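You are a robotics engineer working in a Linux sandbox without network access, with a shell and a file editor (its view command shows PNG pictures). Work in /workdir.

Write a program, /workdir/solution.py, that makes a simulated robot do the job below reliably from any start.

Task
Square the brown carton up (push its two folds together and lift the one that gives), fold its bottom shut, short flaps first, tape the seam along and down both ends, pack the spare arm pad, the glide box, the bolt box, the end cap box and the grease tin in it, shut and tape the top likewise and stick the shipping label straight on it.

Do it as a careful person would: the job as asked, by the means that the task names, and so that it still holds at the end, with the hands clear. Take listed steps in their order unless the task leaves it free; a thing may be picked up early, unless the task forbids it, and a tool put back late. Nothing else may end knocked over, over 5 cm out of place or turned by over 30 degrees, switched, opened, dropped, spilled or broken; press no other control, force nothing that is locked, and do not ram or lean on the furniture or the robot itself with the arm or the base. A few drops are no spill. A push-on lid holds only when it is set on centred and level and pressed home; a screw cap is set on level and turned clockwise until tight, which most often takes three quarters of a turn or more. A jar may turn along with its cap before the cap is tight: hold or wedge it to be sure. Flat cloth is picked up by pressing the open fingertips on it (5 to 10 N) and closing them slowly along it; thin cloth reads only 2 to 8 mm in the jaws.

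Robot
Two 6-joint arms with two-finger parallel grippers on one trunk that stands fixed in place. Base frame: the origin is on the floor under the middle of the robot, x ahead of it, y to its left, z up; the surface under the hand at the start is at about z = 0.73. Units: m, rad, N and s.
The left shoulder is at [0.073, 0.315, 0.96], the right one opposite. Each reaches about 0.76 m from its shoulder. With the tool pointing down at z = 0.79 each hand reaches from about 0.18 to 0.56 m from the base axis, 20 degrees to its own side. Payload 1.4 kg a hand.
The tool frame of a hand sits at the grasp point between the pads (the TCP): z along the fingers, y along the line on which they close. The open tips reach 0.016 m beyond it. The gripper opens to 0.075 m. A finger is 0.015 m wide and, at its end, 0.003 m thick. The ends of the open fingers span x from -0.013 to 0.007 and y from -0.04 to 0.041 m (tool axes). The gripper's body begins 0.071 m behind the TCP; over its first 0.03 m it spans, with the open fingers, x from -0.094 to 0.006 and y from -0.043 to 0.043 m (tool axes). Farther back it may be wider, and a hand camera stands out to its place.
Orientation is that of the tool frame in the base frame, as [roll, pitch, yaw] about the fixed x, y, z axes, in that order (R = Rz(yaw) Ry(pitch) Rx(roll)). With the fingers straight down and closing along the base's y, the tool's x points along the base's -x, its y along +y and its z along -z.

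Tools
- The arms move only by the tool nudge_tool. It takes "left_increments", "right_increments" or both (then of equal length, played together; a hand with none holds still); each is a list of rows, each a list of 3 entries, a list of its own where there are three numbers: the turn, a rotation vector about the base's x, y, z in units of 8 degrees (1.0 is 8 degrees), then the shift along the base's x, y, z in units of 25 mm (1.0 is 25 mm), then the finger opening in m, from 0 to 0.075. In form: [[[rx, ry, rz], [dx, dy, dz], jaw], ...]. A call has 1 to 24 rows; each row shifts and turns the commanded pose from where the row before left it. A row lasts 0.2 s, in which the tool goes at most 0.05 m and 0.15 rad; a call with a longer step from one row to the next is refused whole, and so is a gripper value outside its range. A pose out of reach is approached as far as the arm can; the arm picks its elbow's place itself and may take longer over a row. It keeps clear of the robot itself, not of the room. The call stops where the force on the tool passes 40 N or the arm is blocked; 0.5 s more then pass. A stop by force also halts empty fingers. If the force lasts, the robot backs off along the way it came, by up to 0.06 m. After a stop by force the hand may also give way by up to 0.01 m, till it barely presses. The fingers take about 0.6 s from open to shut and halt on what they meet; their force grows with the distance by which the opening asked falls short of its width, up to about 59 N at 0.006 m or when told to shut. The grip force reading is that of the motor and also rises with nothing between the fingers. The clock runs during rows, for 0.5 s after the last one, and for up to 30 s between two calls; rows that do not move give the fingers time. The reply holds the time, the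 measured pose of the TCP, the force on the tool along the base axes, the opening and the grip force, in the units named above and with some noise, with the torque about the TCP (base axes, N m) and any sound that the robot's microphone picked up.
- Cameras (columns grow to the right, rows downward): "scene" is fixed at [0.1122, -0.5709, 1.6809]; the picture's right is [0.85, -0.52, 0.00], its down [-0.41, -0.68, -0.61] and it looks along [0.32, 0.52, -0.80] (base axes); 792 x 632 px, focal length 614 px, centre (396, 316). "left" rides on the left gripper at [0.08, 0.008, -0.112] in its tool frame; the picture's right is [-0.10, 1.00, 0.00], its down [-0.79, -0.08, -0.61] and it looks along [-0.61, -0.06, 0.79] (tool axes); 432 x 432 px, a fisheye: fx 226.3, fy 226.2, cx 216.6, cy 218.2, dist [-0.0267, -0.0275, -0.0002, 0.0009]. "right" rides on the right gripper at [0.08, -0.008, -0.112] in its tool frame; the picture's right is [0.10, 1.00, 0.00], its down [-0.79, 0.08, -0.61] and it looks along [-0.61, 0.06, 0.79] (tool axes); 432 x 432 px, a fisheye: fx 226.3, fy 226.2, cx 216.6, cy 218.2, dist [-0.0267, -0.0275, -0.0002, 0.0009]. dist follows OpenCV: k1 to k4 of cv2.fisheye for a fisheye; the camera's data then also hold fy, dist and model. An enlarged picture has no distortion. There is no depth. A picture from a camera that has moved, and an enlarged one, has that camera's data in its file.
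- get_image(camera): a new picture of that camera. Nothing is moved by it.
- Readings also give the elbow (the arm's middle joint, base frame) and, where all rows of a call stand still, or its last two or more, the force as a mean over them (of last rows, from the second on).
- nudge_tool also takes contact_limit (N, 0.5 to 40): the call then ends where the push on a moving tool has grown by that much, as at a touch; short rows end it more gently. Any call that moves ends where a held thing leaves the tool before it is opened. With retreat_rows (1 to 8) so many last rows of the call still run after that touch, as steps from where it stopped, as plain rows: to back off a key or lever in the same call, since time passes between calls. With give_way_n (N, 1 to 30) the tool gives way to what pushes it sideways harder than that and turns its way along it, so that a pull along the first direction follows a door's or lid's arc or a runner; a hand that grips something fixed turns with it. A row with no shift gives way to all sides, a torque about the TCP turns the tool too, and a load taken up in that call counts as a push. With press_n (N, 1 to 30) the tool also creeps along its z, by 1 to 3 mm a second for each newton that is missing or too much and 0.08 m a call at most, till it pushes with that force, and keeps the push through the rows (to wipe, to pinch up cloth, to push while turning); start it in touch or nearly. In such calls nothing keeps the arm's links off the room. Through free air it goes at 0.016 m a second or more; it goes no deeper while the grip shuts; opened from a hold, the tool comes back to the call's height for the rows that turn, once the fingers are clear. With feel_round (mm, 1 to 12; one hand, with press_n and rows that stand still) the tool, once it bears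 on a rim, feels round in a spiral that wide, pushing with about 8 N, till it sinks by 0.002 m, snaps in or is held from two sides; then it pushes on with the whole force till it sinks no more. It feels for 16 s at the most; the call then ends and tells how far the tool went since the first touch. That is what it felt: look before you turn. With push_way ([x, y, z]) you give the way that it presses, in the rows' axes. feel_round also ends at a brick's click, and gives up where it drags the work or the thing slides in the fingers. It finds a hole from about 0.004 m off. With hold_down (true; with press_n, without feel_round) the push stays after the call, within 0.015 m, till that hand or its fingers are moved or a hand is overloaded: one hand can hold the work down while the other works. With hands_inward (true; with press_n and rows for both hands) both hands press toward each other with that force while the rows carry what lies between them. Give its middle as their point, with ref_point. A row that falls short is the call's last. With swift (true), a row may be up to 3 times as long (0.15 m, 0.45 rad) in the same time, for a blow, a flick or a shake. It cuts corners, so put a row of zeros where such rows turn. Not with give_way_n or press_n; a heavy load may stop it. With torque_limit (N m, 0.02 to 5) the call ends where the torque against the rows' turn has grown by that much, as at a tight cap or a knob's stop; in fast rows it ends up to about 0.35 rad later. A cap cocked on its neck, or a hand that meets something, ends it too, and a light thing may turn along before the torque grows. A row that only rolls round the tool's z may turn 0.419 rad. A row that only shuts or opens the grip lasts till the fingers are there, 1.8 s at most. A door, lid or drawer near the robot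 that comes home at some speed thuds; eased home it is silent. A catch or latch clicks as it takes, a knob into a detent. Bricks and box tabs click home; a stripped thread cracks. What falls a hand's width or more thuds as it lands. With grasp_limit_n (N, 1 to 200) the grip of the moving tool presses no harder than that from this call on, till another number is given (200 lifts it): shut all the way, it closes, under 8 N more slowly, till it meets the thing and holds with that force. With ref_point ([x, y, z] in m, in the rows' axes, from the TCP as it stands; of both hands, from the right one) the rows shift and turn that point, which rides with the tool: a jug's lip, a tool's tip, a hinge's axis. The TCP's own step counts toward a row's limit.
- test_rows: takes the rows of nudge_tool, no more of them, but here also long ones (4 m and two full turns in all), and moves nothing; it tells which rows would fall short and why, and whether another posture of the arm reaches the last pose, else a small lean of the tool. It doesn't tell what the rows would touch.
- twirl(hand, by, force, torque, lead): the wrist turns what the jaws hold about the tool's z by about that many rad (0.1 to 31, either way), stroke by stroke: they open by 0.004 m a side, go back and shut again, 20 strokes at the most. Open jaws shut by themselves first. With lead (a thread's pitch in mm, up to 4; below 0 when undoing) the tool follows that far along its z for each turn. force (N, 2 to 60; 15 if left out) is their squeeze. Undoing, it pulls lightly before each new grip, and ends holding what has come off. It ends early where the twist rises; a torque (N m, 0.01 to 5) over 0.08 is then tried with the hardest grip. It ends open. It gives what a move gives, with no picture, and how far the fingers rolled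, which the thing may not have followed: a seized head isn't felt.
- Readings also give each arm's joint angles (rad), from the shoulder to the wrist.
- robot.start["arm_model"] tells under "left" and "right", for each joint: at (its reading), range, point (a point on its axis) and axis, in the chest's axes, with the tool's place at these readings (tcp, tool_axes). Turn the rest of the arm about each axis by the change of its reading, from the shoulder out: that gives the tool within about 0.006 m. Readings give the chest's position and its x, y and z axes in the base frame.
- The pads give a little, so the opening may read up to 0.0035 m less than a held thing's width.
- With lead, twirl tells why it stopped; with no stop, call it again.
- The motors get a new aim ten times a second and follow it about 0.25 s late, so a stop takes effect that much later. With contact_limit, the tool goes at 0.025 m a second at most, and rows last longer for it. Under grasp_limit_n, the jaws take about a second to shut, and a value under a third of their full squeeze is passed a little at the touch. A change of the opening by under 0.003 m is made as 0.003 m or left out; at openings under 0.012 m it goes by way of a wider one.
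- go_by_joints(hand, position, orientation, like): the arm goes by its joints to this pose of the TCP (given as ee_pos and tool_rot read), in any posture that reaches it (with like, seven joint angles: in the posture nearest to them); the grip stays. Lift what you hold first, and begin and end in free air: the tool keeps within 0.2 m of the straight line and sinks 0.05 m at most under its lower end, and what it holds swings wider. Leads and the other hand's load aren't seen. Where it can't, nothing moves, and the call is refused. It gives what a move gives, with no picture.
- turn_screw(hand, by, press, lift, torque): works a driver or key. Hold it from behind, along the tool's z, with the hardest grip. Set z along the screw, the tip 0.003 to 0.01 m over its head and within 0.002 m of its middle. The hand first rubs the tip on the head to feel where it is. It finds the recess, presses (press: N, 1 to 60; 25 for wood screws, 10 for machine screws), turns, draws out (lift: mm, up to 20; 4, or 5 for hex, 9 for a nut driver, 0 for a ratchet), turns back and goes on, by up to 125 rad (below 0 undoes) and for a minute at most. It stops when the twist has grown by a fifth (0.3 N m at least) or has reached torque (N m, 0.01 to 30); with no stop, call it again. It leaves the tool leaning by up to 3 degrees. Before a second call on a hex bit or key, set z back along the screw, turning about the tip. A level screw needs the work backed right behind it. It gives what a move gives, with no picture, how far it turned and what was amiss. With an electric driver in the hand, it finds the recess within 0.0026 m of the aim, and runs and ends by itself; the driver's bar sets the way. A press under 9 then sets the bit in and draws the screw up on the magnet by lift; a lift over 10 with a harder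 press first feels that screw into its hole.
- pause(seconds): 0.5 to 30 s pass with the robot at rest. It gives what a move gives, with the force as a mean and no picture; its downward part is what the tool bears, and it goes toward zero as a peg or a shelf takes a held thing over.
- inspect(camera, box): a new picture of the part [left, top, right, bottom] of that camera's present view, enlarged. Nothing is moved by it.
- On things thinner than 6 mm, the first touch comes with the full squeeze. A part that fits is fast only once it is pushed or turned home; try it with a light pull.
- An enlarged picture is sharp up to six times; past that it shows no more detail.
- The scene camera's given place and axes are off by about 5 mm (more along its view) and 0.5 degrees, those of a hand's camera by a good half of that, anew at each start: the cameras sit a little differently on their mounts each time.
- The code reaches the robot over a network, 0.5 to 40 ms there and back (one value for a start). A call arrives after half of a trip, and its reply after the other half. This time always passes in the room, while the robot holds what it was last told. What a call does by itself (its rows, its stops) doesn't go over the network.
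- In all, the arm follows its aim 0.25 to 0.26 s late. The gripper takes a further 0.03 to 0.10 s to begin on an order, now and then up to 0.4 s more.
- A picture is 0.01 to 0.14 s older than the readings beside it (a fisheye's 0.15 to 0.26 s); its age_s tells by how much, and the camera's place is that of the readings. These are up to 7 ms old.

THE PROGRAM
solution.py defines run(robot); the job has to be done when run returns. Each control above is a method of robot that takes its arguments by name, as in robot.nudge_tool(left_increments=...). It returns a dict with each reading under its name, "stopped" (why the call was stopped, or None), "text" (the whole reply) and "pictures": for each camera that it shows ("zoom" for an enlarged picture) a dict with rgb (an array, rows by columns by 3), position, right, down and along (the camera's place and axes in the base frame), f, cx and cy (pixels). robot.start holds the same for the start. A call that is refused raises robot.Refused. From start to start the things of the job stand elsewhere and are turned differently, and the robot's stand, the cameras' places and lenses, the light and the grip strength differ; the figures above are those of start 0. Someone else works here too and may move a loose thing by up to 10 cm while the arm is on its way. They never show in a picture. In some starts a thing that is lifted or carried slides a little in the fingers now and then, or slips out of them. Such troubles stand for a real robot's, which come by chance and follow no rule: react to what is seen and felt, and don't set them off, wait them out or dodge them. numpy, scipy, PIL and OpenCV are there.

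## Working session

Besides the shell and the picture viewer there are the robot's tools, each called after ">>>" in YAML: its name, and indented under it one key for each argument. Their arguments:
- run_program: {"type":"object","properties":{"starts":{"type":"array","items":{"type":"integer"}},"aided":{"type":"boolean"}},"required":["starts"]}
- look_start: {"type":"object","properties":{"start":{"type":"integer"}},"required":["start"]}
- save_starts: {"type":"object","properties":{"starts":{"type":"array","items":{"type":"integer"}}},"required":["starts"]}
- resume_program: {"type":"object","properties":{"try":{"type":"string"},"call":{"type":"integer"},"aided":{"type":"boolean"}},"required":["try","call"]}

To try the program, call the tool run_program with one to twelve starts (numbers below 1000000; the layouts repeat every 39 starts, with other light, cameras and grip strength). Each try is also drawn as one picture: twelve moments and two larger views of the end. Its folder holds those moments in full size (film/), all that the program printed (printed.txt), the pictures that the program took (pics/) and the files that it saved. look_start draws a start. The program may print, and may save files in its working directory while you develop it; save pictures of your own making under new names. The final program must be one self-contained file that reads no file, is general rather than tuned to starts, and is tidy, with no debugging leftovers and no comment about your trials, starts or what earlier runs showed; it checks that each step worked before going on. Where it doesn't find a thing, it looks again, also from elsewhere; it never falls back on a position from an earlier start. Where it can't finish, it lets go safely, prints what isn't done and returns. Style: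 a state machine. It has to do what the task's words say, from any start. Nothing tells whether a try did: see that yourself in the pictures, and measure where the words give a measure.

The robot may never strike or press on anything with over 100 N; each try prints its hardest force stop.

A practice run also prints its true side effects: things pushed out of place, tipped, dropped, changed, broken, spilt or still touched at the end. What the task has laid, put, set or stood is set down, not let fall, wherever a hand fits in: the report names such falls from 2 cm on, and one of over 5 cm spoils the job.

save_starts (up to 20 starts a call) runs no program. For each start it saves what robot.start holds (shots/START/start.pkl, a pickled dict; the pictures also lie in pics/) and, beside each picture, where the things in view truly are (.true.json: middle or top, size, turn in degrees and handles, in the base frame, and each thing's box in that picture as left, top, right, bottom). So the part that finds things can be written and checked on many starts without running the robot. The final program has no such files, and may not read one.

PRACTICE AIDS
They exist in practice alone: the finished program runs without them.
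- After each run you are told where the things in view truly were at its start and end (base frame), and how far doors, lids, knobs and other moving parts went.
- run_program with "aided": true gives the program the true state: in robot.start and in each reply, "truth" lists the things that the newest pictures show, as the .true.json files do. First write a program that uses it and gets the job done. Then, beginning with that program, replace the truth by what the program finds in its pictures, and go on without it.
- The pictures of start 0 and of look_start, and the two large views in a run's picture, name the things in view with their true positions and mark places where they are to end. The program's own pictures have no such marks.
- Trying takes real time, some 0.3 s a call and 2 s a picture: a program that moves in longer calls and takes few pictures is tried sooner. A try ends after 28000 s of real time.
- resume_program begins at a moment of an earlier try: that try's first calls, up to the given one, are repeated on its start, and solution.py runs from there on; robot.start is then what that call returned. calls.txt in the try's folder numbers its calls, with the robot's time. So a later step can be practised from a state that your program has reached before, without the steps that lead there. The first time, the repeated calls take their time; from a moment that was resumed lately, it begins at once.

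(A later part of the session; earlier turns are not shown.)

```bash
cd /workdir; cat src/arms.py; cat src/poses.py
```

```text
# ---------------------------------------------------------------- moving

STIFFNESS = vec(80, 80, 80, 9.6, 9.6, 9.6)
FRICTION = vec(0.006, 0.021, 0.0165, 0.017, 0.02, 0.014)
# The bar that the arms stand on and the robot's mast; the table, and the back of it where the leaflet stands.
TRUNK = [box(shift(-0.09, 0, 0.845), (0.47, 1.0, 0.13), GREY), disc(shift(-0.05, 0, 1.2), 0.1, 0.8, GREY)]
FIXED = TRUNK + [box(shift(0.75, 0, TABLE - 0.05), (1.0, 3.0, 0.1), GREY), box(shift(0.85, 0, TABLE + 0.12), (0.26, 0.5, 0.24), GREY)]
ROOM, ELBOW_BENT = 0.025, vec(0, 0, 0.36, 0, 0, 0)


class Trouble(Exception):
    """A step didn't go as it should."""


def find_way(start, end, allowed):
    """A short row of postures from start to end over allowed ones, found by growing a tree from each; or none."""
    def free(a, b):
        return all(map(allowed, np.linspace(b, a, int(np.abs(b - a).max() / 0.06) + 2)[:-1]))

    def nearest(tree, angles):
        return min(tree, key=lambda way: np.abs(way[-1] - angles).sum())

    if free(start, end):
        return [start, end]
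    chance, trees = np.random.default_rng(0), ([[start]], [[end]])
    for k in range(1500):
        aim = np.clip(start + chance.random() * (end - start) + chance.normal(0, 0.6, 6), JOINT_LOW + ELBOW_BENT + 0.1, JOINT_HIGH - 0.1)
        way = nearest(trees[k % 2], aim)
        angles = way[-1] + (aim - way[-1]) * min(1, chance.uniform(0.05, 0.35) / np.abs(aim - way[-1]).max())
        if free(way[-1], angles):
            trees[k % 2].append(way + [angles])
            back = nearest(trees[1 - k % 2], angles)
            if free(angles, back[-1]):
                break
    else:
        return []
    way = (way + [angles] + back[::-1])[::-1 if k % 2 else 1]
    for _ in range(40):
        i, j = np.sort(chance.choice(len(way) - 1, 2, replace=False))
        a, b = (way[n] + chance.random() * (way[n + 1] - way[n]) for n in (i, j))
        if free(a, b):
            way = way[:i + 1] + [a, b] + way[j + 1:]
    short = way[:1]
    while len(way) > 1:
        way = way[max(n for n in range(1, len(way)) if n == 1 or free(way[0], way[n])):]
        short.append(way[0])
    return short


def stretched(poses, count):
    """So many poses along a row of them, after the first."""
    marks = np.linspace(0, len(poses) - 1.000001, count + 1)[1:]
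    return [blend(poses[int(mark)], poses[int(mark) + 1], mark % 1) for mark in marks]


class Arm:
    """One arm: how its readings stray from the truth, what it was last told, and what it bears."""

    def __init__(self, hand, reply):
        self.hand, self.side = hand, SIDE[hand]
        self.stray, self.friction = np.zeros(9), np.array([FRICTION, FRICTION])
        self.jaw, self.held, self.point, self.lost = 0.075, None, TIP * Z, False
        self.start_over(reply)

    def start_over(self, reply):
        self.told = read_pose(reply, self.hand)
        self.goal = self.true_pose(inverse(self.hand, self.told)[0], self.stray)
        self.lead, self.push = np.zeros(6), np.zeros(3)

    def lag(self):
        """How far friction keeps each joint behind its aim, after the way it went last."""
        return self.lead * np.where(self.lead > 0, *self.friction)

    def true_pose(self, angles, stray):
        """Where the tool is when the joints read these angles; stray holds six joint offsets and a shift."""
        return shift(stray[6:]) @ forward(self.hand, angles + stray[:6])[0]

    def set_stray(self, stray):
        self.goal, self.stray = self.true_pose(self.angles(self.goal)[0], stray), stray

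    def angles(self, pose):
        """The joint readings at which the tool truly has this pose, and their margin to the joints' ends."""
        true, margin = inverse(self.hand, shift(-self.stray[6:]) @ pose)
        angles = true - self.stray[:6]
        return angles, min(margin, (angles - JOINT_LOW).min(), (JOINT_HIGH - angles).min())

    def margin(self, pose):
        return self.angles(pose)[1]

    def ease(self, pose, others=()):
        """How well a pose is within reach: by its margin to the joints' ends and by the room for all but the fingers."""
        angles, margin = self.angles(pose)
        return min(margin, 4 * clearance(arm_balls(self.hand, angles, 0)[UPPER_BALLS:ARM_BALLS + len(PALM)], [*TRUNK, *others]))

    def easiest(self, make, options, margin=0.1):
        """The first option for which make gives poses well within reach, or else the one nearest to that."""
        margins = []
        for option in options:
            margins.append(min(map(self.ease, np.reshape(make(option), (-1, 4, 4)))))
            if margins[-1] >= margin:
                break
        return options[int(np.argmax(margins))]

    def eased(self, make, options=range(0, 60, 2), margin=0.1):
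        """The pose that make gives for the easiest option."""
        return make(self.easiest(make, options, margin))

    def above(self, pose, height):
        return self.leant(raised(pose, height), 0.1, 50)

    def leant(self, pose, margin, most):
        """A pose leaning toward the shoulder about the working point, by as few degrees as give that margin."""
        if self.margin(pose) >= margin:
            return pose
        point = apply(pose, self.point)
        axis = unit(np.cross(point - SHOULDER[self.hand], Z))
        return self.eased(lambda lean: turn(lean * DEG * axis, point) @ pose, np.arange(0, most, 1), margin)

    def balls(self, angles, jaw, loaded=True):
        balls = arm_balls(self.hand, angles + self.stray[:6], jaw) + np.r_[self.stray[6:], 0]
        if self.held and loaded:
            balls = np.vstack([balls, moved(self.true_pose(angles, self.stray) @ self.held.pose, self.held.balls)])
        return balls

    def sag(self, angles, push):
        """How far the soft joints give under a push and under the weight of what is held."""
        pose, points, axes = forward(self.hand, angles + self.stray[:6])
        torque = np.cross(axes, apply(pose, self.point) - points) @ push
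        if self.held:
            torque += np.cross(axes, (pose @ self.held.pose)[:3, 3] - points) @ Z * self.held.weight
        return torque / STIFFNESS

    def route(self, goal, jaw, obstacles, other_arm=None):
        """Poses, a row apart, that take the arm to a goal with room to spare; none if no way is found."""
        def gaps(angles):
            balls = self.balls(angles, max(jaw, self.jaw))
            return vec(clearance(balls[UPPER_BALLS:], obstacles + FIXED), ball_gap(balls[:UPPER_BALLS], balls[ARM_BALLS:]),
                       1 if other_arm is None else ball_gap(balls, other_arm))

        def roomy(angles):
            need = np.min([gap + 0.04 * np.abs(angles - end).max() for end, gap in zip(ends, end_gaps)], 0)
            return (gaps(angles) > np.minimum(need, ROOM) - 0.004).all()

        ends = [self.angles(pose)[0] for pose in (self.goal, goal)]
        end_gaps = [gaps(end) for end in ends]
        way, poses = find_way(*ends, roomy), []
        for a, b in zip(way, way[1:]):
            fine = [self.true_pose(angles, self.stray) for angles in np.linspace(a, b, 9)]
            count = max(pieces_between(p, q, 0.04 / 8, 0.135 / 8) for p, q in zip(fine, fine[1:]))
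            poses += [self.true_pose(angles, self.stray) for angles in np.linspace(a, b, count + 1)[1:]]
        return poses


class Arms:
    """Moves both arms in true coordinates, making up for their stray, friction and softness."""

    def __init__(self, robot):
        self.robot, self.reply = robot, robot.start
        self.arm = {hand: Arm(hand, robot.start) for hand in HANDS}
        self.heard = []

    def __getitem__(self, hand):
        return self.arm[hand]

    def call(self, name, **arguments):
        try:
            self.reply = getattr(self.robot, name)(**arguments)
        except self.robot.Refused as refusal:
            raise Trouble(f'{name} was refused: {refusal}') from refusal
        self.heard.append(str(self.reply.get('heard') or ''))

    def read(self, hand):
        return inverse(hand, read_pose(self.reply, hand))[0]

    def pose(self, hand):
        return self[hand].true_pose(self.read(hand), self[hand].stray)

    def tip(self, hand):
        return apply(self.pose(hand), self[hand].point)

    def opening(self, hand):
        return self.reply[hand + '_opening']

    def force(self, hand):
        """The push of a hand at rest, reckoned from how far its joints lag their aim."""
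        arm, angles = self[hand], self.read(hand)
        lag = inverse(hand, arm.told)[0] - angles - arm.lag() - arm.sag(angles, np.zeros(3))
        give = np.column_stack([arm.sag(angles, way) - arm.sag(angles, 0 * way) for way in np.eye(3)])
        return np.linalg.lstsq(give / FRICTION[:, None], lag / FRICTION, rcond=None)[0]

    def play(self, paths, jaws=None, pushes=None, rest=2, **options):
        """Takes each hand through its poses, a row each; jaws and pushes are one value, or a list of one for each."""
        count = max(map(len, paths.values()))
        aims = {hand: self.aims(self[hand], path, (jaws or {}).get(hand), (pushes or {}).get(hand), count, rest)
                for hand, path in paths.items()}
        rows = {hand: [] for hand in paths}
        for k in range(count + rest):
            pieces = max(pieces_between(self[hand].told, aims[hand][k][0], 0.049, 0.148) for hand in paths)
            for hand in paths:
                arm, (aim, jaw) = self[hand], aims[hand][k]
                spin = rotvec(aim[:3, :3] @ arm.told[:3, :3].T) / (8 * DEG * pieces)
                rows[hand] += [[spin.tolist(), ((aim - arm.told)[:3, 3] / (0.025 * pieces)).tolist(), jaw]] * pieces
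                arm.told, arm.jaw = aim, jaw
        total = len(rows[hand])
        for part in np.array_split(np.arange(total), -(-total // 24)):
            self.call('nudge_tool', **{hand + '_increments': [rows[hand][k] for k in part] for hand in rows}, **options)
            shortfalls = [float(length) for length in re.findall(r'short by ([\d.]+) m', self.reply['text'])]
            for hand in paths:
                self[hand].lost |= bool(self.reply['stopped'] or shortfalls)
            if self.reply['stopped'] or max(shortfalls, default=0) > 0.006:
                for hand in paths:
                    self[hand].start_over(self.reply)
                raise Trouble(self.reply['stopped'] or 'a hand fell short of its place')

    @staticmethod
    def aims(arm, path, jaw, push, count, rest):
        """What the arm must be told, row by row, so that it follows a path with a push."""
        jaws = np.atleast_1d(arm.jaw if jaw is None else jaw)
        pushes = np.atleast_2d(arm.push if push is None else push)
        if len(pushes) == 1:
            pushes = np.linspace(arm.push, pushes[0], min(count, 4) + 1)[1:]
        last, aims = arm.angles(arm.goal)[0], []
        for k in range(count + rest):
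            arm.goal, arm.push = path[min(k, len(path) - 1)], pushes[min(k, len(pushes) - 1)]
            arm.goal = arm.leant(arm.goal, 0.03, 12)
            angles = arm.angles(arm.goal)[0]
            arm.lead, last = np.clip(arm.lead + (angles - last) / 0.004, -1, 1), angles
            aim = angles + arm.lag() + arm.sag(angles, arm.push)
            aim = np.clip(aim, JOINT_LOW + ELBOW_BENT + 0.004, JOINT_HIGH - 0.004)
            aims.append((forward(arm.hand, aim)[0], float(jaws[min(k, len(jaws) - 1)])))
        return aims

    def move(self, goals, step=0.03, **rest):
        """Takes each hand straight to a pose, or through a list of them, keeping pace with the other hand."""
        ways = {hand: [self[hand].goal] + (goal if isinstance(goal, list) else [goal]) for hand, goal in goals.items()}
        paths = {hand: [] for hand in ways}
        for k in range(1, max(map(len, ways.values()))):
            legs = {hand: (way[min(k - 1, len(way) - 1)], way[min(k, len(way) - 1)]) for hand, way in ways.items()}
            count = max(pieces_between(a, b, step, 0.12) for a, b in legs.values())
            for hand, (a, b) in legs.items():
                paths[hand] += [blend(a, b, (i + 1) / count) for i in range(count)]
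        self.play(paths, **rest)

    def stay(self, rows=1, jaws=None, pushes=None, **options):
        """Changes the jaws or the pushes where the hands stand."""
        self.play({hand: [self[hand].goal] * rows for hand in {**(jaws or {}), **(pushes or {})}}, jaws, pushes, **options)

    def ease_off(self, *hands):
        """Takes the pushes off, and lets the hands stay where they have got to."""
        self.play({hand: [self.pose(hand)] * 2 for hand in hands}, pushes={hand: 0 * Z for hand in hands}, rest=0)

    def wait(self, seconds):
        self.call('pause', seconds=seconds)

    def settle(self, *hands):
        """Takes out what friction has left of the way, in free air."""
        for _ in range(2):
            paths = {}
            for hand in hands:
                arm = self[hand]
                error = arm.angles(arm.goal)[0] - self.read(hand)
                off = np.abs(error) > 0.005
                if off.any():
                    learnt = off * error * np.array([arm.lead == 1, arm.lead == -1]) * arm.lead
                    arm.friction = np.clip(arm.friction + learnt, -0.01, 0.05)
                    arm.lead = np.where(off, np.sign(error), arm.lead)
                    paths[hand] = [arm.goal]
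            if paths:
                self.play(paths)

    def anchor(self, hand):
        """Makes the arm's command known again after a stop, by naming the present pose outright."""
        arm, reply = self[hand], self.reply
        self.call('go_by_joints', hand=hand, position=reply[hand + '_ee_pos'], orientation=reply[hand + '_tool_rot'],
                  like=reply[hand + '_joint angles'])
        arm.start_over(reply)
        arm.lost = False

    def travel(self, goals, obstacles, jaws=None):
        """Takes the hands through free air to poses, round whatever is in the way: together if they can, else in turn."""
        jaws = {hand: (jaws or {}).get(hand, self[hand].jaw) for hand in HANDS}
        if any(self[hand].margin(goal) < -0.05 for hand, goal in goals.items()):
            raise Trouble("a hand can't reach its place")

        def balls(hand, pose):
            return self[hand].balls(self[hand].angles(pose)[0], max(jaws[hand], self[hand].jaw))

        ends = {hand: (self[hand].goal, goals.get(hand, self[hand].goal)) for hand in HANDS}
        ways = {hand: self[hand].route(ends[hand][1], jaws[hand], obstacles) for hand in HANDS}
        if all(ways.values()):
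            count = max(map(len, ways.values()))
            ways = {hand: stretched([self[hand].goal] + way, count) for hand, way in ways.items()}
            need = min(ROOM, *(ball_gap(*map(balls, HANDS, pair)) for pair in zip(*ends.values()))) - 0.004
            if all(ball_gap(*map(balls, HANDS, pair)) > need for pair in zip(*ways.values())):
                return self.follow({hand: ways[hand] for hand in goals}, jaws)
        for one, other in (HANDS, HANDS[::-1]):
            ways = {one: self[one].route(ends[one][1], jaws[one], obstacles, balls(other, ends[other][0])),
                    other: self[other].route(ends[other][1], jaws[other], obstacles, balls(one, ends[one][1]))}
            if all(ways.values()):
                for hand in [hand for hand in ways if hand in goals]:
                    self.follow({hand: ways[hand]}, jaws)
                return None
        raise Trouble('no free way for the arms')

    def follow(self, ways, jaws):
        """Plays ways through free air; there an arm that was stopped earlier learns its command anew."""
        for hand in ways:
            self[hand].friction = (self[hand].friction + FRICTION) / 2
        self.play(ways, jaws)
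        for hand, way in ways.items():
            if self[hand].lost:
                self.anchor(hand)
                self.move({hand: way[-1]})


# ---------------------------------------------------------------- where the hands go

LEFT_FOLD, RIGHT_FOLD = LENGTH / 2, -LENGTH / 2 - WIDTH
LID, END, CRADLE_JAW, PINCH_DEPTH = CREASES[0] + CARD, LENGTH / 2 + CARD, 0.06, 0.018
PINCHED = CREASES[1] + FLAP - PINCH_DEPTH
CARRYING_GRIP = tool((-0.075, -0.015, -0.004), (np.tan(10 * DEG), 0, -1), -X)
TAPING_GRIP = tool((-0.075, -0.015, -0.004), (np.tan(12 * DEG), 0, -1), X)
GUN_BALLS = np.vstack([chain((-0.14, -0.015, 0), (-0.03, -0.015, 0), 0.019, 6),
                       chain(ROLLER - 0.016 * Z, ROLLER + 0.016 * Z, 0.014, 3), [[0.11, -0.025, 0, 0.028]],
                       [(0.036 + 0.03 * np.cos(a), 0.0095 + 0.03 * np.sin(a), 0, 0.028) for a in np.arange(8) * np.pi / 4]])
# Views for matching arms and cameras: the fingertips from the carton's middle, forward lean, inward tilt, roll.
SURVEY = (((-0.03, 0.17, 0.045), 10, 30, 0), ((0.0, 0.13, 0.12), 20, 40, 85), ((0.0, 0.26, 0.16), 10, -15, -70),
          ((-0.06, 0.14, 0.17), 55, 10, 20), ((-0.02, 0.33, 0.15), 10, 0, 10))


def slanted(hand, place, point, lean, tilt, camera=-X):
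    """Fingertips at a point of a place, pointing down, ahead by lean and toward the other hand by tilt (degrees)."""
    return place @ poke(point, (np.tan(lean * DEG), -SIDE[hand] * np.tan(tilt * DEG), -1), camera)


def park(hand):
    return slanted(hand, np.eye(4), (0.335, SIDE[hand] * 0.42, 0.985), 14, 6)


def survey_pose(hand, middle, view, more):
    (x, y, z), lean, tilt, roll = view
    pose = slanted(hand, level(np.clip(middle[0], 0.42, 0.44), middle[1], 0), (x, SIDE[hand] * y, z), lean + more, tilt)
    return pose @ turn(SIDE[hand] * roll * DEG * Z)


def right_fold(opening):
    """How far the right fold goes left and up as the lying carton opens (degrees)."""
    a = opening * DEG
    return WIDTH * vec(0, np.cos(FLAT) - np.cos(a), np.sin(a) - np.sin(FLAT)) - CARD * np.sin(a) * Y


def cradle(place, opening, lean, out=0.0):
    """The right hand's open jaws over the lying carton's upper right corner."""
    tilt = np.interp(opening, (40, 93, 111), (25, 32, 6))
    sin, cos = np.sin(tilt * DEG), np.cos(tilt * DEG)
    sunk = np.interp(opening, (60, 90, 93, 111), (CRADLE_JAW * sin * sin / cos, 0, 0, -0.009))
    corner = vec(0, RIGHT_FOLD, 0.014) + right_fold(opening)
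    return slanted('right', place, corner + (0, CRADLE_JAW / 2 * cos + sunk - out, -CRADLE_JAW / 2 * sin), lean, tilt)


def pinch(hand, middle, opening, slope, depth=PINCH_DEPTH):
    """Jaws round the edge of a short flap of the open tube, sloping down to the front wall by so many degrees."""
    wall = middle @ wall_frames(opening)[2 - SIDE[hand]]
    way = vec(np.cos(slope * DEG), -SIDE[hand] * np.sin(slope * DEG), 0)
    return wall @ poke((depth - CREASES[1] - FLAP, 0, 0), way, -SIDE[hand] * Y)


def tipped(start, end, angle, lift):
    """The tube's middle on its way from lying at start to standing at end, as it turns over its far flaps' edges."""
    first, a = apply(start, -PINCHED * X), angle * DEG
    spot = [np.interp(angle, (0, 50, 90), way) for way in zip(first, (0.375, end[1, 3]), end[:2, 3])]
    yaw = np.interp(angle, (0, 50, 90), (heading(start), 0, heading(end)))
    z = TABLE + (PINCHED + CREASES[0] + FLAP) * np.sin(a) + (WIDTH / 2 + CARD) * np.cos(a) + lift
    return level(spot[0], spot[1], yaw, z) @ turn(a * Y) @ shift(PINCHED * X)


def on_flap(angle, reach, half, crease, off):
    """How far from the standing carton's middle, and how high over it, fingertips are that touch a flap."""
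    sin, cos = np.sin(angle * DEG), np.cos(angle * DEG)
    return half - reach * sin + off * cos, crease + reach * cos + off * sin


def flap_angle(inward, up):
    """The angle of a flap under fingertips that are so far from its crease."""
    return (np.arctan2(inward, up) + np.arcsin(min(1, 0.007 / np.hypot(inward, up)))) / DEG


def on_short_flap(hand, centre, angle, lean, reach=None, off=0.007):
    """Fingertips on a short flap; as it goes down, the hand's camera swings outward, clear of the long flaps."""
    y, z = on_flap(angle, reach or np.interp(angle, (0, 60, 140), (0.068, 0.062, 0.056)), LENGTH / 2, CREASES[1], off)
    tilt, roll = dict(left=(24, 90), right=(17, -75))[hand]
    swung = np.interp(angle, (45, 95), (0, 1))
    return slanted(hand, centre, (0.015 * (swung - 1), SIDE[hand] * y, z), lean, np.interp(angle, (90, 120), (25, tilt)),
                   rot(-swung * roll * DEG * Z) @ -X)


def on_long_flap(hand, centre, angle, reach, lean, off=0.007):
    """The left hand works the back flap and the right hand the front one."""
    x, z = on_flap(angle, reach, WIDTH / 2, CREASES[0], off)
    if hand == 'left':
        return slanted(hand, centre, (x, 0.06, z), lean, 45, Y)
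    return slanted(hand, centre, (-x, 0.06, z), 35 + lean / 2, 30)


def on_both_flaps(centre, angle):
    """The left hand's pose and opening for holding both long flaps down."""
    x, z = on_flap(angle, 0.064, WIDTH / 2, CREASES[0], 0.007)
    return slanted('left', centre, (0, 0.06, z), 0, 45, Y), min(0.075, 2 * x - 0.003)


def brace(centre, height):
    """The left fingertips on the shut carton, beside the gun's way."""
    return slanted('left', centre, (0.06, 0.08, LID + height), -35, 55, Y)


def rolling(centre, y, z, pitch):
    """The gun with its roller at a point over the seam, trailing its nose, which points down by so many degrees."""
    return centre @ shift(0, y, z) @ turn(-np.pi / 2 * Z) @ turn(pitch * DEG * Y) @ turn(np.pi / 2 * X) @ shift(-ROLLER)


def on_long_wall(hand, place, height, swing, out=0.0):
    """Shut fingertips against the middle of a long wall of the standing carton, swung along it by so many degrees."""
    side, sin, cos = SIDE[hand], np.sin(50 * DEG), np.cos(50 * DEG)
    way = vec(-side * cos, -side * sin * np.sin(swing * DEG), -sin * np.cos(swing * DEG))
    pose = place @ poke((side * (WIDTH / 2 + 0.009 + out), 0, height), way, -place[0, :3])
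    return pose @ turn(dict(left=20, right=60)[hand] * DEG * Z)


def label_grip(slope, yaw):
    """Jaws round the near end of the label, sloping down and turned to the left by so many degrees."""
    return shift(-0.039 * X) @ turn(yaw * DEG * Z) @ poke(0 * X, (1, 0, -np.tan(slope * DEG)), -Y)
```

```bash
cd /workdir; python3 dev/build.py RETRIES=1
```

```text
(no output)
```

>>> run_program:
  starts: [0,1,7,10,13,16]
  aided: true

```text
start 0: the program ran to its end; ended at 898 s after 587 calls; force stops 0; side effects: none; picture: runs/078_start0/film.png
truly, at the start (base frame, m): spare arm pad middle [0.39, 0.377, 0.754], turned 89.0 degrees; brown carton inside top [0.437, 0.059, 0.818], turned -85.0 degrees; glide box middle [0.599, 0.334, 0.761], turned 89.0 degrees; bolt box middle [0.504, 0.33, 0.757], turned 89.0 degrees; end cap box middle [0.601, 0.429, 0.759], turned 179.0 degrees; grease tin middle [0.496, 0.426, 0.757], turned 89.0 degrees; shipping label middle [0.524, -0.477, 0.817], turned -91.0 degrees; packing board middle [0.511, -0.407, 0.736], turned -91.0 degrees; red tape gun middle [0.506, -0.321, 0.771], turned -1.0 degrees; label feeder middle [0.55, -0.477, 0.779], turned -91.0 degrees; brown carton back bottom flap middle [0.402, -0.114, 0.742], turned to 0.0 degrees (shut 90.0, open 0.0); teal work t-shirt middle [0.477, 0.672, 0.774], its own corners (two of the hem, then the upper outer ends) [[0.383, 0.664, 0.734], [0.488, 0.692, 0.732], [0.397, 0.544, 0.742], [0.408, 0.732, 0.731]], the middle of its top edge [0.588, 0.64, 0.734], 12% lying open; order board middle [0.485, 0.376, 0.736], turned 89.0 degrees; brown carton back wall middle [0.496, -0.106, 0.742], turned to 178.0 degrees (shut 90.0, open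 0.0)
truly, at the end (base frame, m): brown carton middle [0.355, -0.029, 0.782], turned 141.0 degrees; spare arm pad middle [0.444, 0.056, 0.749], turned 141.0 degrees; brown carton inside top [0.409, 0.039, 0.738], turned 141.0 degrees; glide box middle [0.395, 0.013, 0.754], turned 142.0 degrees; bolt box middle [0.43, 0.067, 0.776], turned -40.0 degrees; end cap box middle [0.401, 0.009, 0.791], turned 141.0 degrees; grease tin middle [0.425, 0.07, 0.806], turned 96.0 degrees; shipping label middle [0.524, -0.477, 0.817], turned -91.0 degrees; red tape gun middle [0.38, -0.445, 0.771], turned 47.0 degrees; order board middle [0.463, 0.375, 0.736], turned 90.0 degrees; label feeder middle [0.55, -0.478, 0.779], turned -91.0 degrees; packing board middle [0.511, -0.407, 0.736], turned -91.0 degrees; brown carton back top flap middle [0.462, 0.109, 0.876], turned to -1.4 degrees (shut 90.0, open 0.0); teal work t-shirt middle [0.477, 0.672, 0.774], its own corners (two of the hem, then the upper outer ends) [[0.383, 0.664, 0.734], [0.488, 0.692, 0.732], [0.397, 0.544, 0.742], [0.408, 0.732, 0.731]], the middle of its top edge [0.588, 0.64, 0.734], 12% lying open; brown carton right top flap middle [0.347, 0.09, 0.827], turned to 92.7 degrees (shut 90.0, open 0.0); brown carton right wall middle [0.313, 0.117, 0.782], turned to 88.6 degrees (shut 90.0, open 0.0)
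truly, parts that move: brown carton back bottom flap turns from 90 (shut) to 0 (open) degrees: 0 at the start, -1.1 to 90.4 on the way, 90 at the end; brown carton back wall turns from 90 (shut) to 0 (open) degrees: 178 at the start, 45 to 178 on the way, 91.4 at the end; brown carton left bottom flap turns from 90 (shut) to 0 (open) degrees: 0 at the start, -1.4 to 153.5 on the way, 89.7 at the end; brown carton left wall turns from 90 (shut) to 0 (open) degrees: 2 at the start, 2 to 96.7 on the way, 88.6 at the end; brown carton front bottom flap turns from 90 (shut) to 0 (open) degrees: 0 at the start, -2.5 to 90.4 on the way, 90 at the end; brown carton right bottom flap turns from 90 (shut) to 0 (open) degrees: -0 at the start, -0.2 to 150.2 on the way, 89.7 at the end; brown carton left top flap turns from 90 (shut) to 0 (open) degrees: 0 at the start, 0 to 43.7 on the way, 23.7 at the end; brown carton front top flap turns from 90 (shut) to 0 (open) degrees: 0 at the start, 0 to 3.2 on the way, 0 at the end
pack: stopped in row 6 (left hand): the held thing left the tool; the commanded pose is now the measured one
fold_short: a short flap springs up too far
fold_short: a short flap springs up too far

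start 1: the program ran to its end; ended at 366 s after 245 calls; force stops 0; side effects: tape gun is still touched; picture: runs/078_start1/film.png
truly, at the start (base frame, m): brown carton middle [0.439, 0.037, 0.732], turned -100.0 degrees; spare arm pad middle [0.496, 0.353, 0.754], turned 81.0 degrees; brown carton inside top [0.395, 0.045, 0.818], turned -100.0 degrees; glide box middle [0.698, 0.281, 0.761], turned 81.0 degrees; bolt box middle [0.603, 0.29, 0.757], turned 81.0 degrees; end cap box middle [0.712, 0.375, 0.759], turned 171.0 degrees; grease tin middle [0.608, 0.386, 0.757], turned 81.0 degrees; shipping label middle [0.539, -0.485, 0.817], turned -83.0 degrees; red tape gun middle [0.499, -0.333, 0.771], turned 7.0 degrees; packing board middle [0.516, -0.417, 0.736], turned -83.0 degrees; label feeder middle [0.565, -0.482, 0.779], turned -83.0 degrees; brown carton right bottom flap middle [0.314, -0.148, 0.735], turned to -0.0 degrees (shut 90.0, open 0.0); teal work t-shirt middle [0.477, 0.623, 0.774], its own corners (two of the hem, then the upper outer ends) [[0.383, 0.614, 0.734], [0.487, 0.642, 0.732], [0.396, 0.494, 0.742], [0.408, 0.682, 0.731]], the middle of its top edge [0.587, 0.59, 0.734], 12% lying open; brown carton back bottom flap middle [0.316, -0.113, 0.742], turned to 0.0 degrees (shut 90.0, open 0.0); brown carton back wall middle [0.408, -0.13, 0.742], turned to 178.0 degrees (shut 90.0, open 0.0); brown carton back top flap middle [0.501, -0.147, 0.742], turned to 0.0 degrees (shut 90.0, open 0.0)
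truly, at the end (base frame, m): brown carton middle [0.4, -0.174, 0.866], turned 9.0 degrees; spare arm pad middle [0.496, 0.353, 0.754], turned 81.0 degrees; brown carton inside top [0.386, -0.088, 0.911], turned 9.0 degrees; glide box middle [0.698, 0.281, 0.761], turned 81.0 degrees; bolt box middle [0.603, 0.29, 0.757], turned 81.0 degrees; end cap box middle [0.712, 0.375, 0.759], turned 171.0 degrees; grease tin middle [0.608, 0.386, 0.757], turned 81.0 degrees; shipping label middle [0.54, -0.485, 0.817], turned -83.0 degrees; red tape gun middle [0.26, -0.433, 0.962], turned 176.0 degrees; brown carton front bottom flap middle [0.394, -0.139, 0.943], turned to 53.2 degrees (shut 90.0, open 0.0); packing board middle [0.516, -0.417, 0.736], turned -83.0 degrees; brown carton left bottom flap middle [0.311, -0.102, 0.911], turned to 93.3 degrees (shut 90.0, open 0.0); label feeder middle [0.565, -0.482, 0.779], turned -83.0 degrees; teal work t-shirt middle [0.477, 0.623, 0.774], its own corners (two of the hem, then the upper outer ends) [[0.383, 0.614, 0.734], [0.487, 0.642, 0.732], [0.396, 0.494, 0.742], [0.408, 0.682, 0.731]], the middle of its top edge [0.587, 0.59, 0.734], 12% lying open; brown carton front top flap middle [0.399, -0.173, 0.773], turned to 0.9 degrees (shut 90.0, open 0.0); brown carton left wall middle [0.269, -0.107, 0.866], turned to 87.7 degrees (shut 90.0, open 0.0)
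truly, parts that move: brown carton right bottom flap turns from 90 (shut) to 0 (open) degrees: -0 at the start, -0.8 to 151.7 on the way, 92.4 at the end; brown carton back bottom flap turns from 90 (shut) to 0 (open) degrees: 0 at the start, -1.5 to 31.9 on the way, 16.4 at the end; brown carton back wall turns from 90 (shut) to 0 (open) degrees: 178 at the start, 45 to 178 on the way, 92.3 at the end; brown carton back top flap turns from 90 (shut) to 0 (open) degrees: 0 at the start, -0.6 to 1.1 on the way, -0.6 at the end; brown carton right wall turns from 90 (shut) to 0 (open) degrees: 2 at the start, 2 to 135 on the way, 87.7 at the end; brown carton left bottom flap turns from 90 (shut) to 0 (open) degrees: 0 at the start, -0.9 to 153.5 on the way, 93.3 at the end; brown carton left wall turns from 90 (shut) to 0 (open) degrees: 2 at the start, 2 to 98.7 on the way, 87.7 at the end; brown carton front bottom flap turns from 90 (shut) to 0 (open) degrees: 0 at the start, -2.3 to 90.4 on the way, 53.2 at the end
centre: the carton isn't between the boards
tape: can't make out how the gun sits in the jaws
tape: can't make out the carton

start 7: the program ran to its end; ended at 122 s after 91 calls; force stops 0; side effects: none; picture: runs/078_start7/film.png
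truly, at the start (base frame, m): spare arm pad middle [0.51, 0.264, 0.754], turned -94.0 degrees; brown carton inside top [0.335, -0.021, 0.818], turned -65.0 degrees; glide box middle [0.303, 0.317, 0.761], turned -94.0 degrees; bolt box middle [0.398, 0.316, 0.757], turned -94.0 degrees; end cap box middle [0.297, 0.222, 0.759], turned -4.0 degrees; grease tin middle [0.402, 0.22, 0.757], turned -94.0 degrees; shipping label middle [0.425, -0.549, 0.817], turned -89.0 degrees; brown carton front bottom flap middle [0.291, -0.042, 0.732], turned to 0.0 degrees (shut 90.0, open 0.0); brown carton left bottom flap middle [0.279, -0.008, 0.739], turned to 0.0 degrees (shut 90.0, open 0.0); brown carton left wall middle [0.361, 0.03, 0.739], turned to 2.0 degrees (shut 90.0, open 0.0); brown carton back bottom flap middle [0.363, -0.195, 0.742], turned to 0.0 degrees (shut 90.0, open 0.0); brown carton left top flap middle [0.442, 0.069, 0.739], turned to 0.0 degrees (shut 90.0, open 0.0); order board middle [0.415, 0.27, 0.736], turned -94.0 degrees; brown carton right bottom flap middle [0.382, -0.225, 0.735], turned to -0.0 degrees (shut 90.0, open 0.0); brown carton back wall middle [0.448, -0.155, 0.742], turned to 178.0 degrees (shut 90.0, open 0.0); brown carton front top flap middle [0.46, 0.039, 0.732], turned to 0.0 degrees (shut 90.0, open 0.0)
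truly, at the end (base frame, m): brown carton middle [0.53, -0.009, 0.732], turned -83.0 degrees; spare arm pad middle [0.51, 0.264, 0.754], turned -94.0 degrees; brown carton inside top [0.486, -0.015, 0.818], turned -83.0 degrees; glide box middle [0.303, 0.317, 0.761], turned -94.0 degrees; bolt box middle [0.398, 0.316, 0.757], turned -94.0 degrees; end cap box middle [0.297, 0.222, 0.759], turned -4.0 degrees; grease tin middle [0.402, 0.22, 0.757], turned -94.0 degrees; shipping label middle [0.425, -0.549, 0.817], turned -89.0 degrees; red tape gun middle [0.274, -0.491, 0.771], turned 27.0 degrees; teal work t-shirt middle [0.377, 0.572, 0.774], its own corners (two of the hem, then the upper outer ends) [[0.283, 0.564, 0.734], [0.388, 0.592, 0.732], [0.297, 0.444, 0.742], [0.308, 0.632, 0.731]], the middle of its top edge [0.488, 0.54, 0.734], 12% lying open; packing board middle [0.408, -0.479, 0.736], turned -89.0 degrees; label feeder middle [0.451, -0.548, 0.779], turned -89.0 degrees; order board middle [0.415, 0.27, 0.736], turned -94.0 degrees; brown carton right bottom flap middle [0.467, -0.224, 0.735], turned to -0.0 degrees (shut 90.0, open 0.0); brown carton back bottom flap middle [0.458, -0.19, 0.742], turned to 0.0 degrees (shut 90.0, open 0.0); brown carton right wall middle [0.556, -0.213, 0.735], turned to 2.0 degrees (shut 90.0, open 0.0)
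truly, parts that move: brown carton front bottom flap turns from 90 (shut) to 0 (open) degrees: 0 at the start, 0 to 0 on the way, 0 at the end; brown carton left bottom flap turns from 90 (shut) to 0 (open) degrees: 0 at the start, 0 to 0 on the way, 0 at the end; brown carton left wall turns from 90 (shut) to 0 (open) degrees: 2 at the start, 2 to 2 on the way, 2 at the end; brown carton back bottom flap turns from 90 (shut) to 0 (open) degrees: 0 at the start, 0 to 0 on the way, 0 at the end; brown carton left top flap turns from 90 (shut) to 0 (open) degrees: 0 at the start, 0 to 0 on the way, 0 at the end; brown carton right bottom flap turns from 90 (shut) to 0 (open) degrees: -0 at the start, -0 to -0 on the way, -0 at the end; brown carton back wall turns from 90 (shut) to 0 (open) degrees: 178 at the start, 178 to 178 on the way, 178 at the end; brown carton front top flap turns from 90 (shut) to 0 (open) degrees: 0 at the start, 0 to 0 on the way, 0 at the end
centre: the carton isn't between the boards
centre: the carton isn't between the boards

start 10: the program ran to its end; ended at 1038 s after 732 calls; force stops 0; side effects: none; picture: runs/078_start10/film.png
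truly, at the start (base frame, m): brown carton middle [0.416, -0.033, 0.732], turned -83.0 degrees; spare arm pad middle [0.599, 0.223, 0.754], turned -105.0 degrees; brown carton inside top [0.372, -0.038, 0.818], turned -83.0 degrees; glide box middle [0.406, 0.316, 0.761], turned -105.0 degrees; bolt box middle [0.499, 0.296, 0.757], turned -105.0 degrees; end cap box middle [0.382, 0.224, 0.759], turned -15.0 degrees; grease tin middle [0.485, 0.202, 0.757], turned -105.0 degrees; shipping label middle [0.515, -0.559, 0.817], turned -92.0 degrees; order board middle [0.507, 0.248, 0.736], turned -105.0 degrees; brown carton left bottom flap middle [0.323, -0.009, 0.739], turned to 0.0 degrees (shut 90.0, open 0.0); brown carton left wall middle [0.412, 0.002, 0.739], turned to 2.0 degrees (shut 90.0, open 0.0); red tape gun middle [0.5, -0.403, 0.771], turned -2.0 degrees; brown carton back bottom flap middle [0.345, -0.213, 0.742], turned to 0.0 degrees (shut 90.0, open 0.0); packing board middle [0.503, -0.489, 0.736], turned -92.0 degrees; brown carton left top flap middle [0.501, 0.014, 0.739], turned to 0.0 degrees (shut 90.0, open 0.0); brown carton front bottom flap middle [0.323, -0.044, 0.732], turned to 0.0 degrees (shut 90.0, open 0.0)
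truly, at the end (base frame, m): brown carton middle [0.486, -0.146, 0.782], turned -178.0 degrees; shipping label middle [0.484, -0.095, 0.835], turned -89.0 degrees; red tape gun middle [0.495, -0.401, 0.771], turned -2.0 degrees; teal work t-shirt middle [0.477, 0.572, 0.774], its own corners (two of the hem, then the upper outer ends) [[0.383, 0.564, 0.734], [0.488, 0.592, 0.732], [0.397, 0.444, 0.742], [0.408, 0.632, 0.731]], the middle of its top edge [0.588, 0.54, 0.734], 12% lying open; packing board middle [0.503, -0.489, 0.736], turned -92.0 degrees; label feeder middle [0.541, -0.561, 0.779], turned -92.0 degrees; order board middle [0.521, 0.244, 0.736], turned -105.0 degrees; brown carton front top flap middle [0.484, -0.103, 0.833], turned to 90.3 degrees (shut 90.0, open 0.0); brown carton right top flap middle [0.403, -0.062, 0.827], turned to 93.0 degrees (shut 90.0, open 0.0); brown carton right wall middle [0.36, -0.064, 0.782], turned to 89.6 degrees (shut 90.0, open 0.0)
truly, parts that move: brown carton left bottom flap turns from 90 (shut) to 0 (open) degrees: 0 at the start, -1.1 to 153.6 on the way, 89.7 at the end; brown carton left wall turns from 90 (shut) to 0 (open) degrees: 2 at the start, 2 to 93 on the way, 89.6 at the end; brown carton back bottom flap turns from 90 (shut) to 0 (open) degrees: 0 at the start, -1.4 to 90.5 on the way, 90 at the end; brown carton left top flap turns from 90 (shut) to 0 (open) degrees: 0 at the start, 0 to 141.1 on the way, 91.3 at the end; brown carton front bottom flap turns from 90 (shut) to 0 (open) degrees: 0 at the start, -3.3 to 90.5 on the way, 90 at the end; brown carton back wall turns from 90 (shut) to 0 (open) degrees: 178 at the start, 45 to 178 on the way, 90.4 at the end; brown carton right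 top flap turns from 90 (shut) to 0 (open) degrees: -0 at the start, -0 to 153 on the way, 93 at the end; brown carton front top flap turns from 90 (shut) to 0 (open) degrees: 0 at the start, -1.5 to 90.4 on the way, 90.3 at the end

start 13: the program ran to its end; ended at 885 s after 584 calls; force stops 0; side effects: none; picture: runs/078_start13/film.png
truly, at the start (base frame, m): brown carton middle [0.421, -0.042, 0.732], turned -89.0 degrees; spare arm pad middle [0.422, 0.282, 0.754], turned 93.0 degrees; brown carton inside top [0.376, -0.043, 0.818], turned -89.0 degrees; glide box middle [0.634, 0.255, 0.761], turned 93.0 degrees; bolt box middle [0.539, 0.244, 0.757], turned 93.0 degrees; end cap box middle [0.628, 0.349, 0.759], turned -177.0 degrees; grease tin middle [0.524, 0.338, 0.757], turned 93.0 degrees; shipping label middle [0.517, -0.55, 0.817], turned -91.0 degrees; brown carton back bottom flap middle [0.33, -0.213, 0.742], turned to 0.0 degrees (shut 90.0, open 0.0); brown carton front bottom flap middle [0.327, -0.044, 0.732], turned to 0.0 degrees (shut 90.0, open 0.0); brown carton left bottom flap middle [0.331, -0.008, 0.739], turned to 0.0 degrees (shut 90.0, open 0.0); teal work t-shirt middle [0.477, 0.572, 0.774], its own corners (two of the hem, then the upper outer ends) [[0.383, 0.564, 0.734], [0.488, 0.592, 0.732], [0.397, 0.444, 0.742], [0.408, 0.632, 0.731]], the middle of its top edge [0.588, 0.54, 0.734], 12% lying open; brown carton back wall middle [0.423, -0.212, 0.742], turned to 178.0 degrees (shut 90.0, open 0.0); brown carton left wall middle [0.42, -0.007, 0.739], turned to 2.0 degrees (shut 90.0, open 0.0); brown carton back top flap middle [0.517, -0.211, 0.742], turned to 0.0 degrees (shut 90.0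, open 0.0); brown carton front top flap middle [0.515, -0.041, 0.732], turned to 0.0 degrees (shut 90.0, open 0.0)
truly, at the end (base frame, m): brown carton middle [0.406, -0.112, 0.782], turned 142.0 degrees; spare arm pad middle [0.493, -0.027, 0.749], turned 142.0 degrees; glide box middle [0.445, -0.071, 0.754], turned 142.0 degrees; bolt box middle [0.48, -0.015, 0.776], turned -39.0 degrees; end cap box middle [0.44, -0.069, 0.79], turned 143.0 degrees; grease tin middle [0.478, -0.017, 0.806], turned 52.0 degrees; shipping label middle [0.517, -0.55, 0.817], turned -91.0 degrees; red tape gun middle [0.366, -0.511, 0.771], turned 37.0 degrees; teal work t-shirt middle [0.477, 0.572, 0.774], its own corners (two of the hem, then the upper outer ends) [[0.383, 0.564, 0.734], [0.488, 0.592, 0.732], [0.397, 0.444, 0.742], [0.408, 0.632, 0.731]], the middle of its top edge [0.588, 0.54, 0.734], 12% lying open; packing board middle [0.503, -0.48, 0.736], turned -91.0 degrees; label feeder middle [0.543, -0.55, 0.779], turned -91.0 degrees; brown carton front top flap middle [0.406, -0.112, 0.876], turned to -0.4 degrees (shut 90.0, open 0.0); order board middle [0.52, 0.285, 0.736], turned 94.0 degrees; brown carton left top flap middle [0.521, -0.091, 0.832], turned to 85.9 degrees (shut 90.0, open 0.0); brown carton left wall middle [0.556, -0.117, 0.782], turned to 89.7 degrees (shut 90.0, open 0.0); brown carton front bottom flap middle [0.433, -0.077, 0.732], turned to 90.0 degrees (shut 90.0, open 0.0)
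truly, parts that move: brown carton back bottom flap turns from 90 (shut) to 0 (open) degrees: 0 at the start, 0 to 90.5 on the way, 90 at the end; brown carton front bottom flap turns from 90 (shut) to 0 (open) degrees: 0 at the start, 0 to 90.5 on the way, 90 at the end; brown carton left bottom flap turns from 90 (shut) to 0 (open) degrees: 0 at the start, -1.2 to 154.6 on the way, 89.7 at the end; brown carton back wall turns from 90 (shut) to 0 (open) degrees: 178 at the start, 45 to 178 on the way, 90.3 at the end; brown carton left wall turns from 90 (shut) to 0 (open) degrees: 2 at the start, 2 to 135 on the way, 89.7 at the end; brown carton back top flap turns from 90 (shut) to 0 (open) degrees: 0 at the start, -4.2 to 1.2 on the way, -1.4 at the end; brown carton front top flap turns from 90 (shut) to 0 (open) degrees: 0 at the start, -0.4 to 3 on the way, -0.4 at the end; brown carton right bottom flap turns from 90 (shut) to 0 (open) degrees: -0 at the start, -0.4 to 151.8 on the way, 89.7 at the end
pack: can't make out the bolt box
fold_short: a short flap springs up too far
fold_short: a short flap springs up too far

start 16: the program ran to its end; ended at 697 s after 489 calls; force stops 0; side effects: order board was pushed out of place; picture: runs/078_start16/film.png
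truly, at the start (base frame, m): brown carton middle [0.509, 0.004, 0.732], turned -103.0 degrees; spare arm pad middle [0.727, 0.26, 0.754], turned -100.0 degrees; brown carton inside top [0.465, 0.014, 0.818], turned -103.0 degrees; glide box middle [0.528, 0.337, 0.761], turned -100.0 degrees; bolt box middle [0.622, 0.325, 0.757], turned -100.0 degrees; end cap box middle [0.511, 0.243, 0.759], turned -10.0 degrees; grease tin middle [0.615, 0.23, 0.757], turned -100.0 degrees; shipping label middle [0.588, -0.559, 0.817], turned -88.0 degrees; brown carton back bottom flap middle [0.379, -0.14, 0.742], turned to 0.0 degrees (shut 90.0, open 0.0); brown carton right bottom flap middle [0.375, -0.175, 0.735], turned to -0.0 degrees (shut 90.0, open 0.0); brown carton front bottom flap middle [0.418, 0.025, 0.732], turned to 0.0 degrees (shut 90.0, open 0.0); brown carton left bottom flap middle [0.429, 0.058, 0.739], turned to 0.0 degrees (shut 90.0, open 0.0); teal work t-shirt middle [0.527, 0.572, 0.774], its own corners (two of the hem, then the upper outer ends) [[0.433, 0.564, 0.734], [0.538, 0.592, 0.732], [0.447, 0.444, 0.742], [0.458, 0.632, 0.731]], the middle of its top edge [0.638, 0.54, 0.734], 12% lying open; brown carton back wall middle [0.47, -0.162, 0.742], turned to 178.0 degrees (shut 90.0, open 0.0); brown carton right wall middle [0.462, -0.196, 0.735], turned to 2.0 degrees (shut 90.0, open 0.0); brown carton left wall middle [0.517, 0.038, 0.739], turned to 2.0 degrees (shut 90.0, open 0.0)
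truly, at the end (base frame, m): brown carton middle [0.328, -0.043, 0.782], turned 142.0 degrees; spare arm pad middle [0.416, 0.041, 0.749], turned 143.0 degrees; brown carton inside top [0.381, 0.026, 0.738], turned 142.0 degrees; glide box middle [0.365, -0.002, 0.755], turned 142.0 degrees; bolt box middle [0.401, 0.05, 0.776], turned 142.0 degrees; end cap box middle [0.361, -0.002, 0.791], turned -36.0 degrees; grease tin middle [0.396, 0.051, 0.806], turned -82.0 degrees; shipping label middle [0.588, -0.56, 0.817], turned -88.0 degrees; red tape gun middle [0.437, -0.522, 0.771], turned 40.0 degrees; teal work t-shirt middle [0.527, 0.572, 0.774], its own corners (two of the hem, then the upper outer ends) [[0.433, 0.564, 0.734], [0.538, 0.592, 0.732], [0.447, 0.444, 0.742], [0.458, 0.632, 0.731]], the middle of its top edge [0.638, 0.54, 0.734], 12% lying open; brown carton right top flap middle [0.283, 0.101, 0.872], turned to 0.0 degrees (shut 90.0, open 0.0); order board middle [0.502, 0.28, 0.736], turned -102.0 degrees; brown carton back top flap middle [0.431, 0.098, 0.876], turned to -0.8 degrees (shut 90.0, open 0.0); packing board middle [0.571, -0.49, 0.736], turned -88.0 degrees; brown carton right wall middle [0.283, 0.102, 0.782], turned to 88.7 degrees (shut 90.0, open 0.0); label feeder middle [0.614, -0.559, 0.779], turned -88.0 degrees
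truly, parts that move: brown carton back bottom flap turns from 90 (shut) to 0 (open) degrees: 0 at the start, -1.5 to 90.4 on the way, 90.3 at the end; brown carton right bottom flap turns from 90 (shut) to 0 (open) degrees: -0 at the start, -0.3 to 148.4 on the way, 90 at the end; brown carton front bottom flap turns from 90 (shut) to 0 (open) degrees: 0 at the start, -3.9 to 90.5 on the way, 90.3 at the end; brown carton left bottom flap turns from 90 (shut) to 0 (open) degrees: 0 at the start, -1.1 to 154.6 on the way, 90 at the end; brown carton back wall turns from 90 (shut) to 0 (open) degrees: 178 at the start, 45 to 178 on the way, 91.3 at the end; brown carton right wall turns from 90 (shut) to 0 (open) degrees: 2 at the start, 2 to 135 on the way, 88.7 at the end; brown carton left wall turns from 90 (shut) to 0 (open) degrees: 2 at the start, 2 to 135 on the way, 88.7 at the end; brown carton right top flap turns from 90 (shut) to 0 (open) degrees: -0 at the start, -0 to -0 on the way, 0 at the end
return_board: can't make out the order board
return_board: can't make out the order board
```

```bash
cd /workdir; X='roll |ribs|down[0-9]|grip [lr]' dev/g 078_start7 '== centre' 200 | head -50; echo; X='roll |ribs|down[0-9]|grip [lr]' dev/g 078_start1/ '== centre' 200 2>/dev/null | head -5; ls runs | tail -6
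```

```text
44 == centre t=67
45 carton met [0.69] at 0.373 0.001 25 open 2 flaps 0/0/-0/0 err [-2.1 2.4 -0.1] -0.1 tilt 0 open 2.0 bot 0/0/0/-0
49 carton met [0.66] at 0.374 -0.001 25 open 2 flaps 0/0/-1/0 err [-1.1 0.2 -0.1] -0.3 tilt 0 open 2.0 bot 0/0/0/-0
52   haul lag [6. 4. 0. 2.] pull [0. 0. 0. 0.]
53   haul lag [ 3. 4. -4. 2.] pull [0.6 0.4 0. 0.2]
54   haul lag [-2. 4. -1. 3.] pull [ 0.8 0.8 -0.4 0.4]
55   haul lag [-4. 2. 1. 3.] pull [ 0.6 1.1 -0.5 0.7]
56   haul lag [-3. 1. 1. 1.] pull [ 0.3 1.3 -0.4 1. ]
57   haul lag [ 1. 1. 0. -0.] pull [ 0. 1.4 -0.3 1.1]
58   haul lag [ 7. -3. -5. -0.] pull [ 0.1 1.5 -0.3 1.1]
59   haul lag [ 7. -3. -5. -1.] pull [ 0.8 1.2 -0.7 1. ]
60   haul lag [ 6. -3. -5. -1.] pull [ 1.4 0.9 -1.1 1. ]
61   haul lag [ 6. -3. -4. -1.] pull [ 2. 0.6 -1.5 0.9]
62   haul lag [ 6. -3. -5. -1.] pull [ 2.6 0.3 -1.9 0.9]
67 carton met [0.49] at 0.526 -0.005 5 open 2 flaps 0/0/-1/0 err [ 0.1 2.1 -0.1] -1.1 tilt 0 open 2.0 bot 0/0/0/-0
68    TROUBLE centre the carton isn't between the boards T[0.534 -0.092 0.737] a[0.99 0.10 0.00] b6 tilt 0 open 2.0 bot 0/0/0/-0 F [0 0 1] [0 0 2]
73 carton met [0.83] at 0.524 -0.008 6 open 2 flaps 0/0/-1/0 err [-1.3 -0.7 -0.1] -0.2 tilt 0 open 2.0 bot 0/0/0/-0
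77 carton met [0.63] at 0.526 -0.007 5 open 2 flaps 0/0/-0/0 err [ 0. 0.1 -0.1] -0.5 tilt 0 open 2.0 bot 0/0/0/-0
80   haul lag [10. 1. 4. 3.] pull [0. 0. 0. 0.]
81   haul lag [ 4. -1. 1. 4.] pull [0.9 0.1 0.4 0.3]
86 carton met [0.50] at 0.531 -0.009 7 open 2 flaps 0/0/-1/0 err [-0.1 0.1 -0. ] -0.8 tilt 0 open 2.0 bot 0/0/0/-0
87    TROUBLE centre the carton isn't between the boards T[0.541 -0.093 0.737] a[0.99 0.13 -0.00] b8 tilt 0 open 2.0 bot 0/0/0/-0 F [0 0 1] [0 0 1]

078_start0
078_start1
078_start10
078_start13
078_start16
078_start7
```

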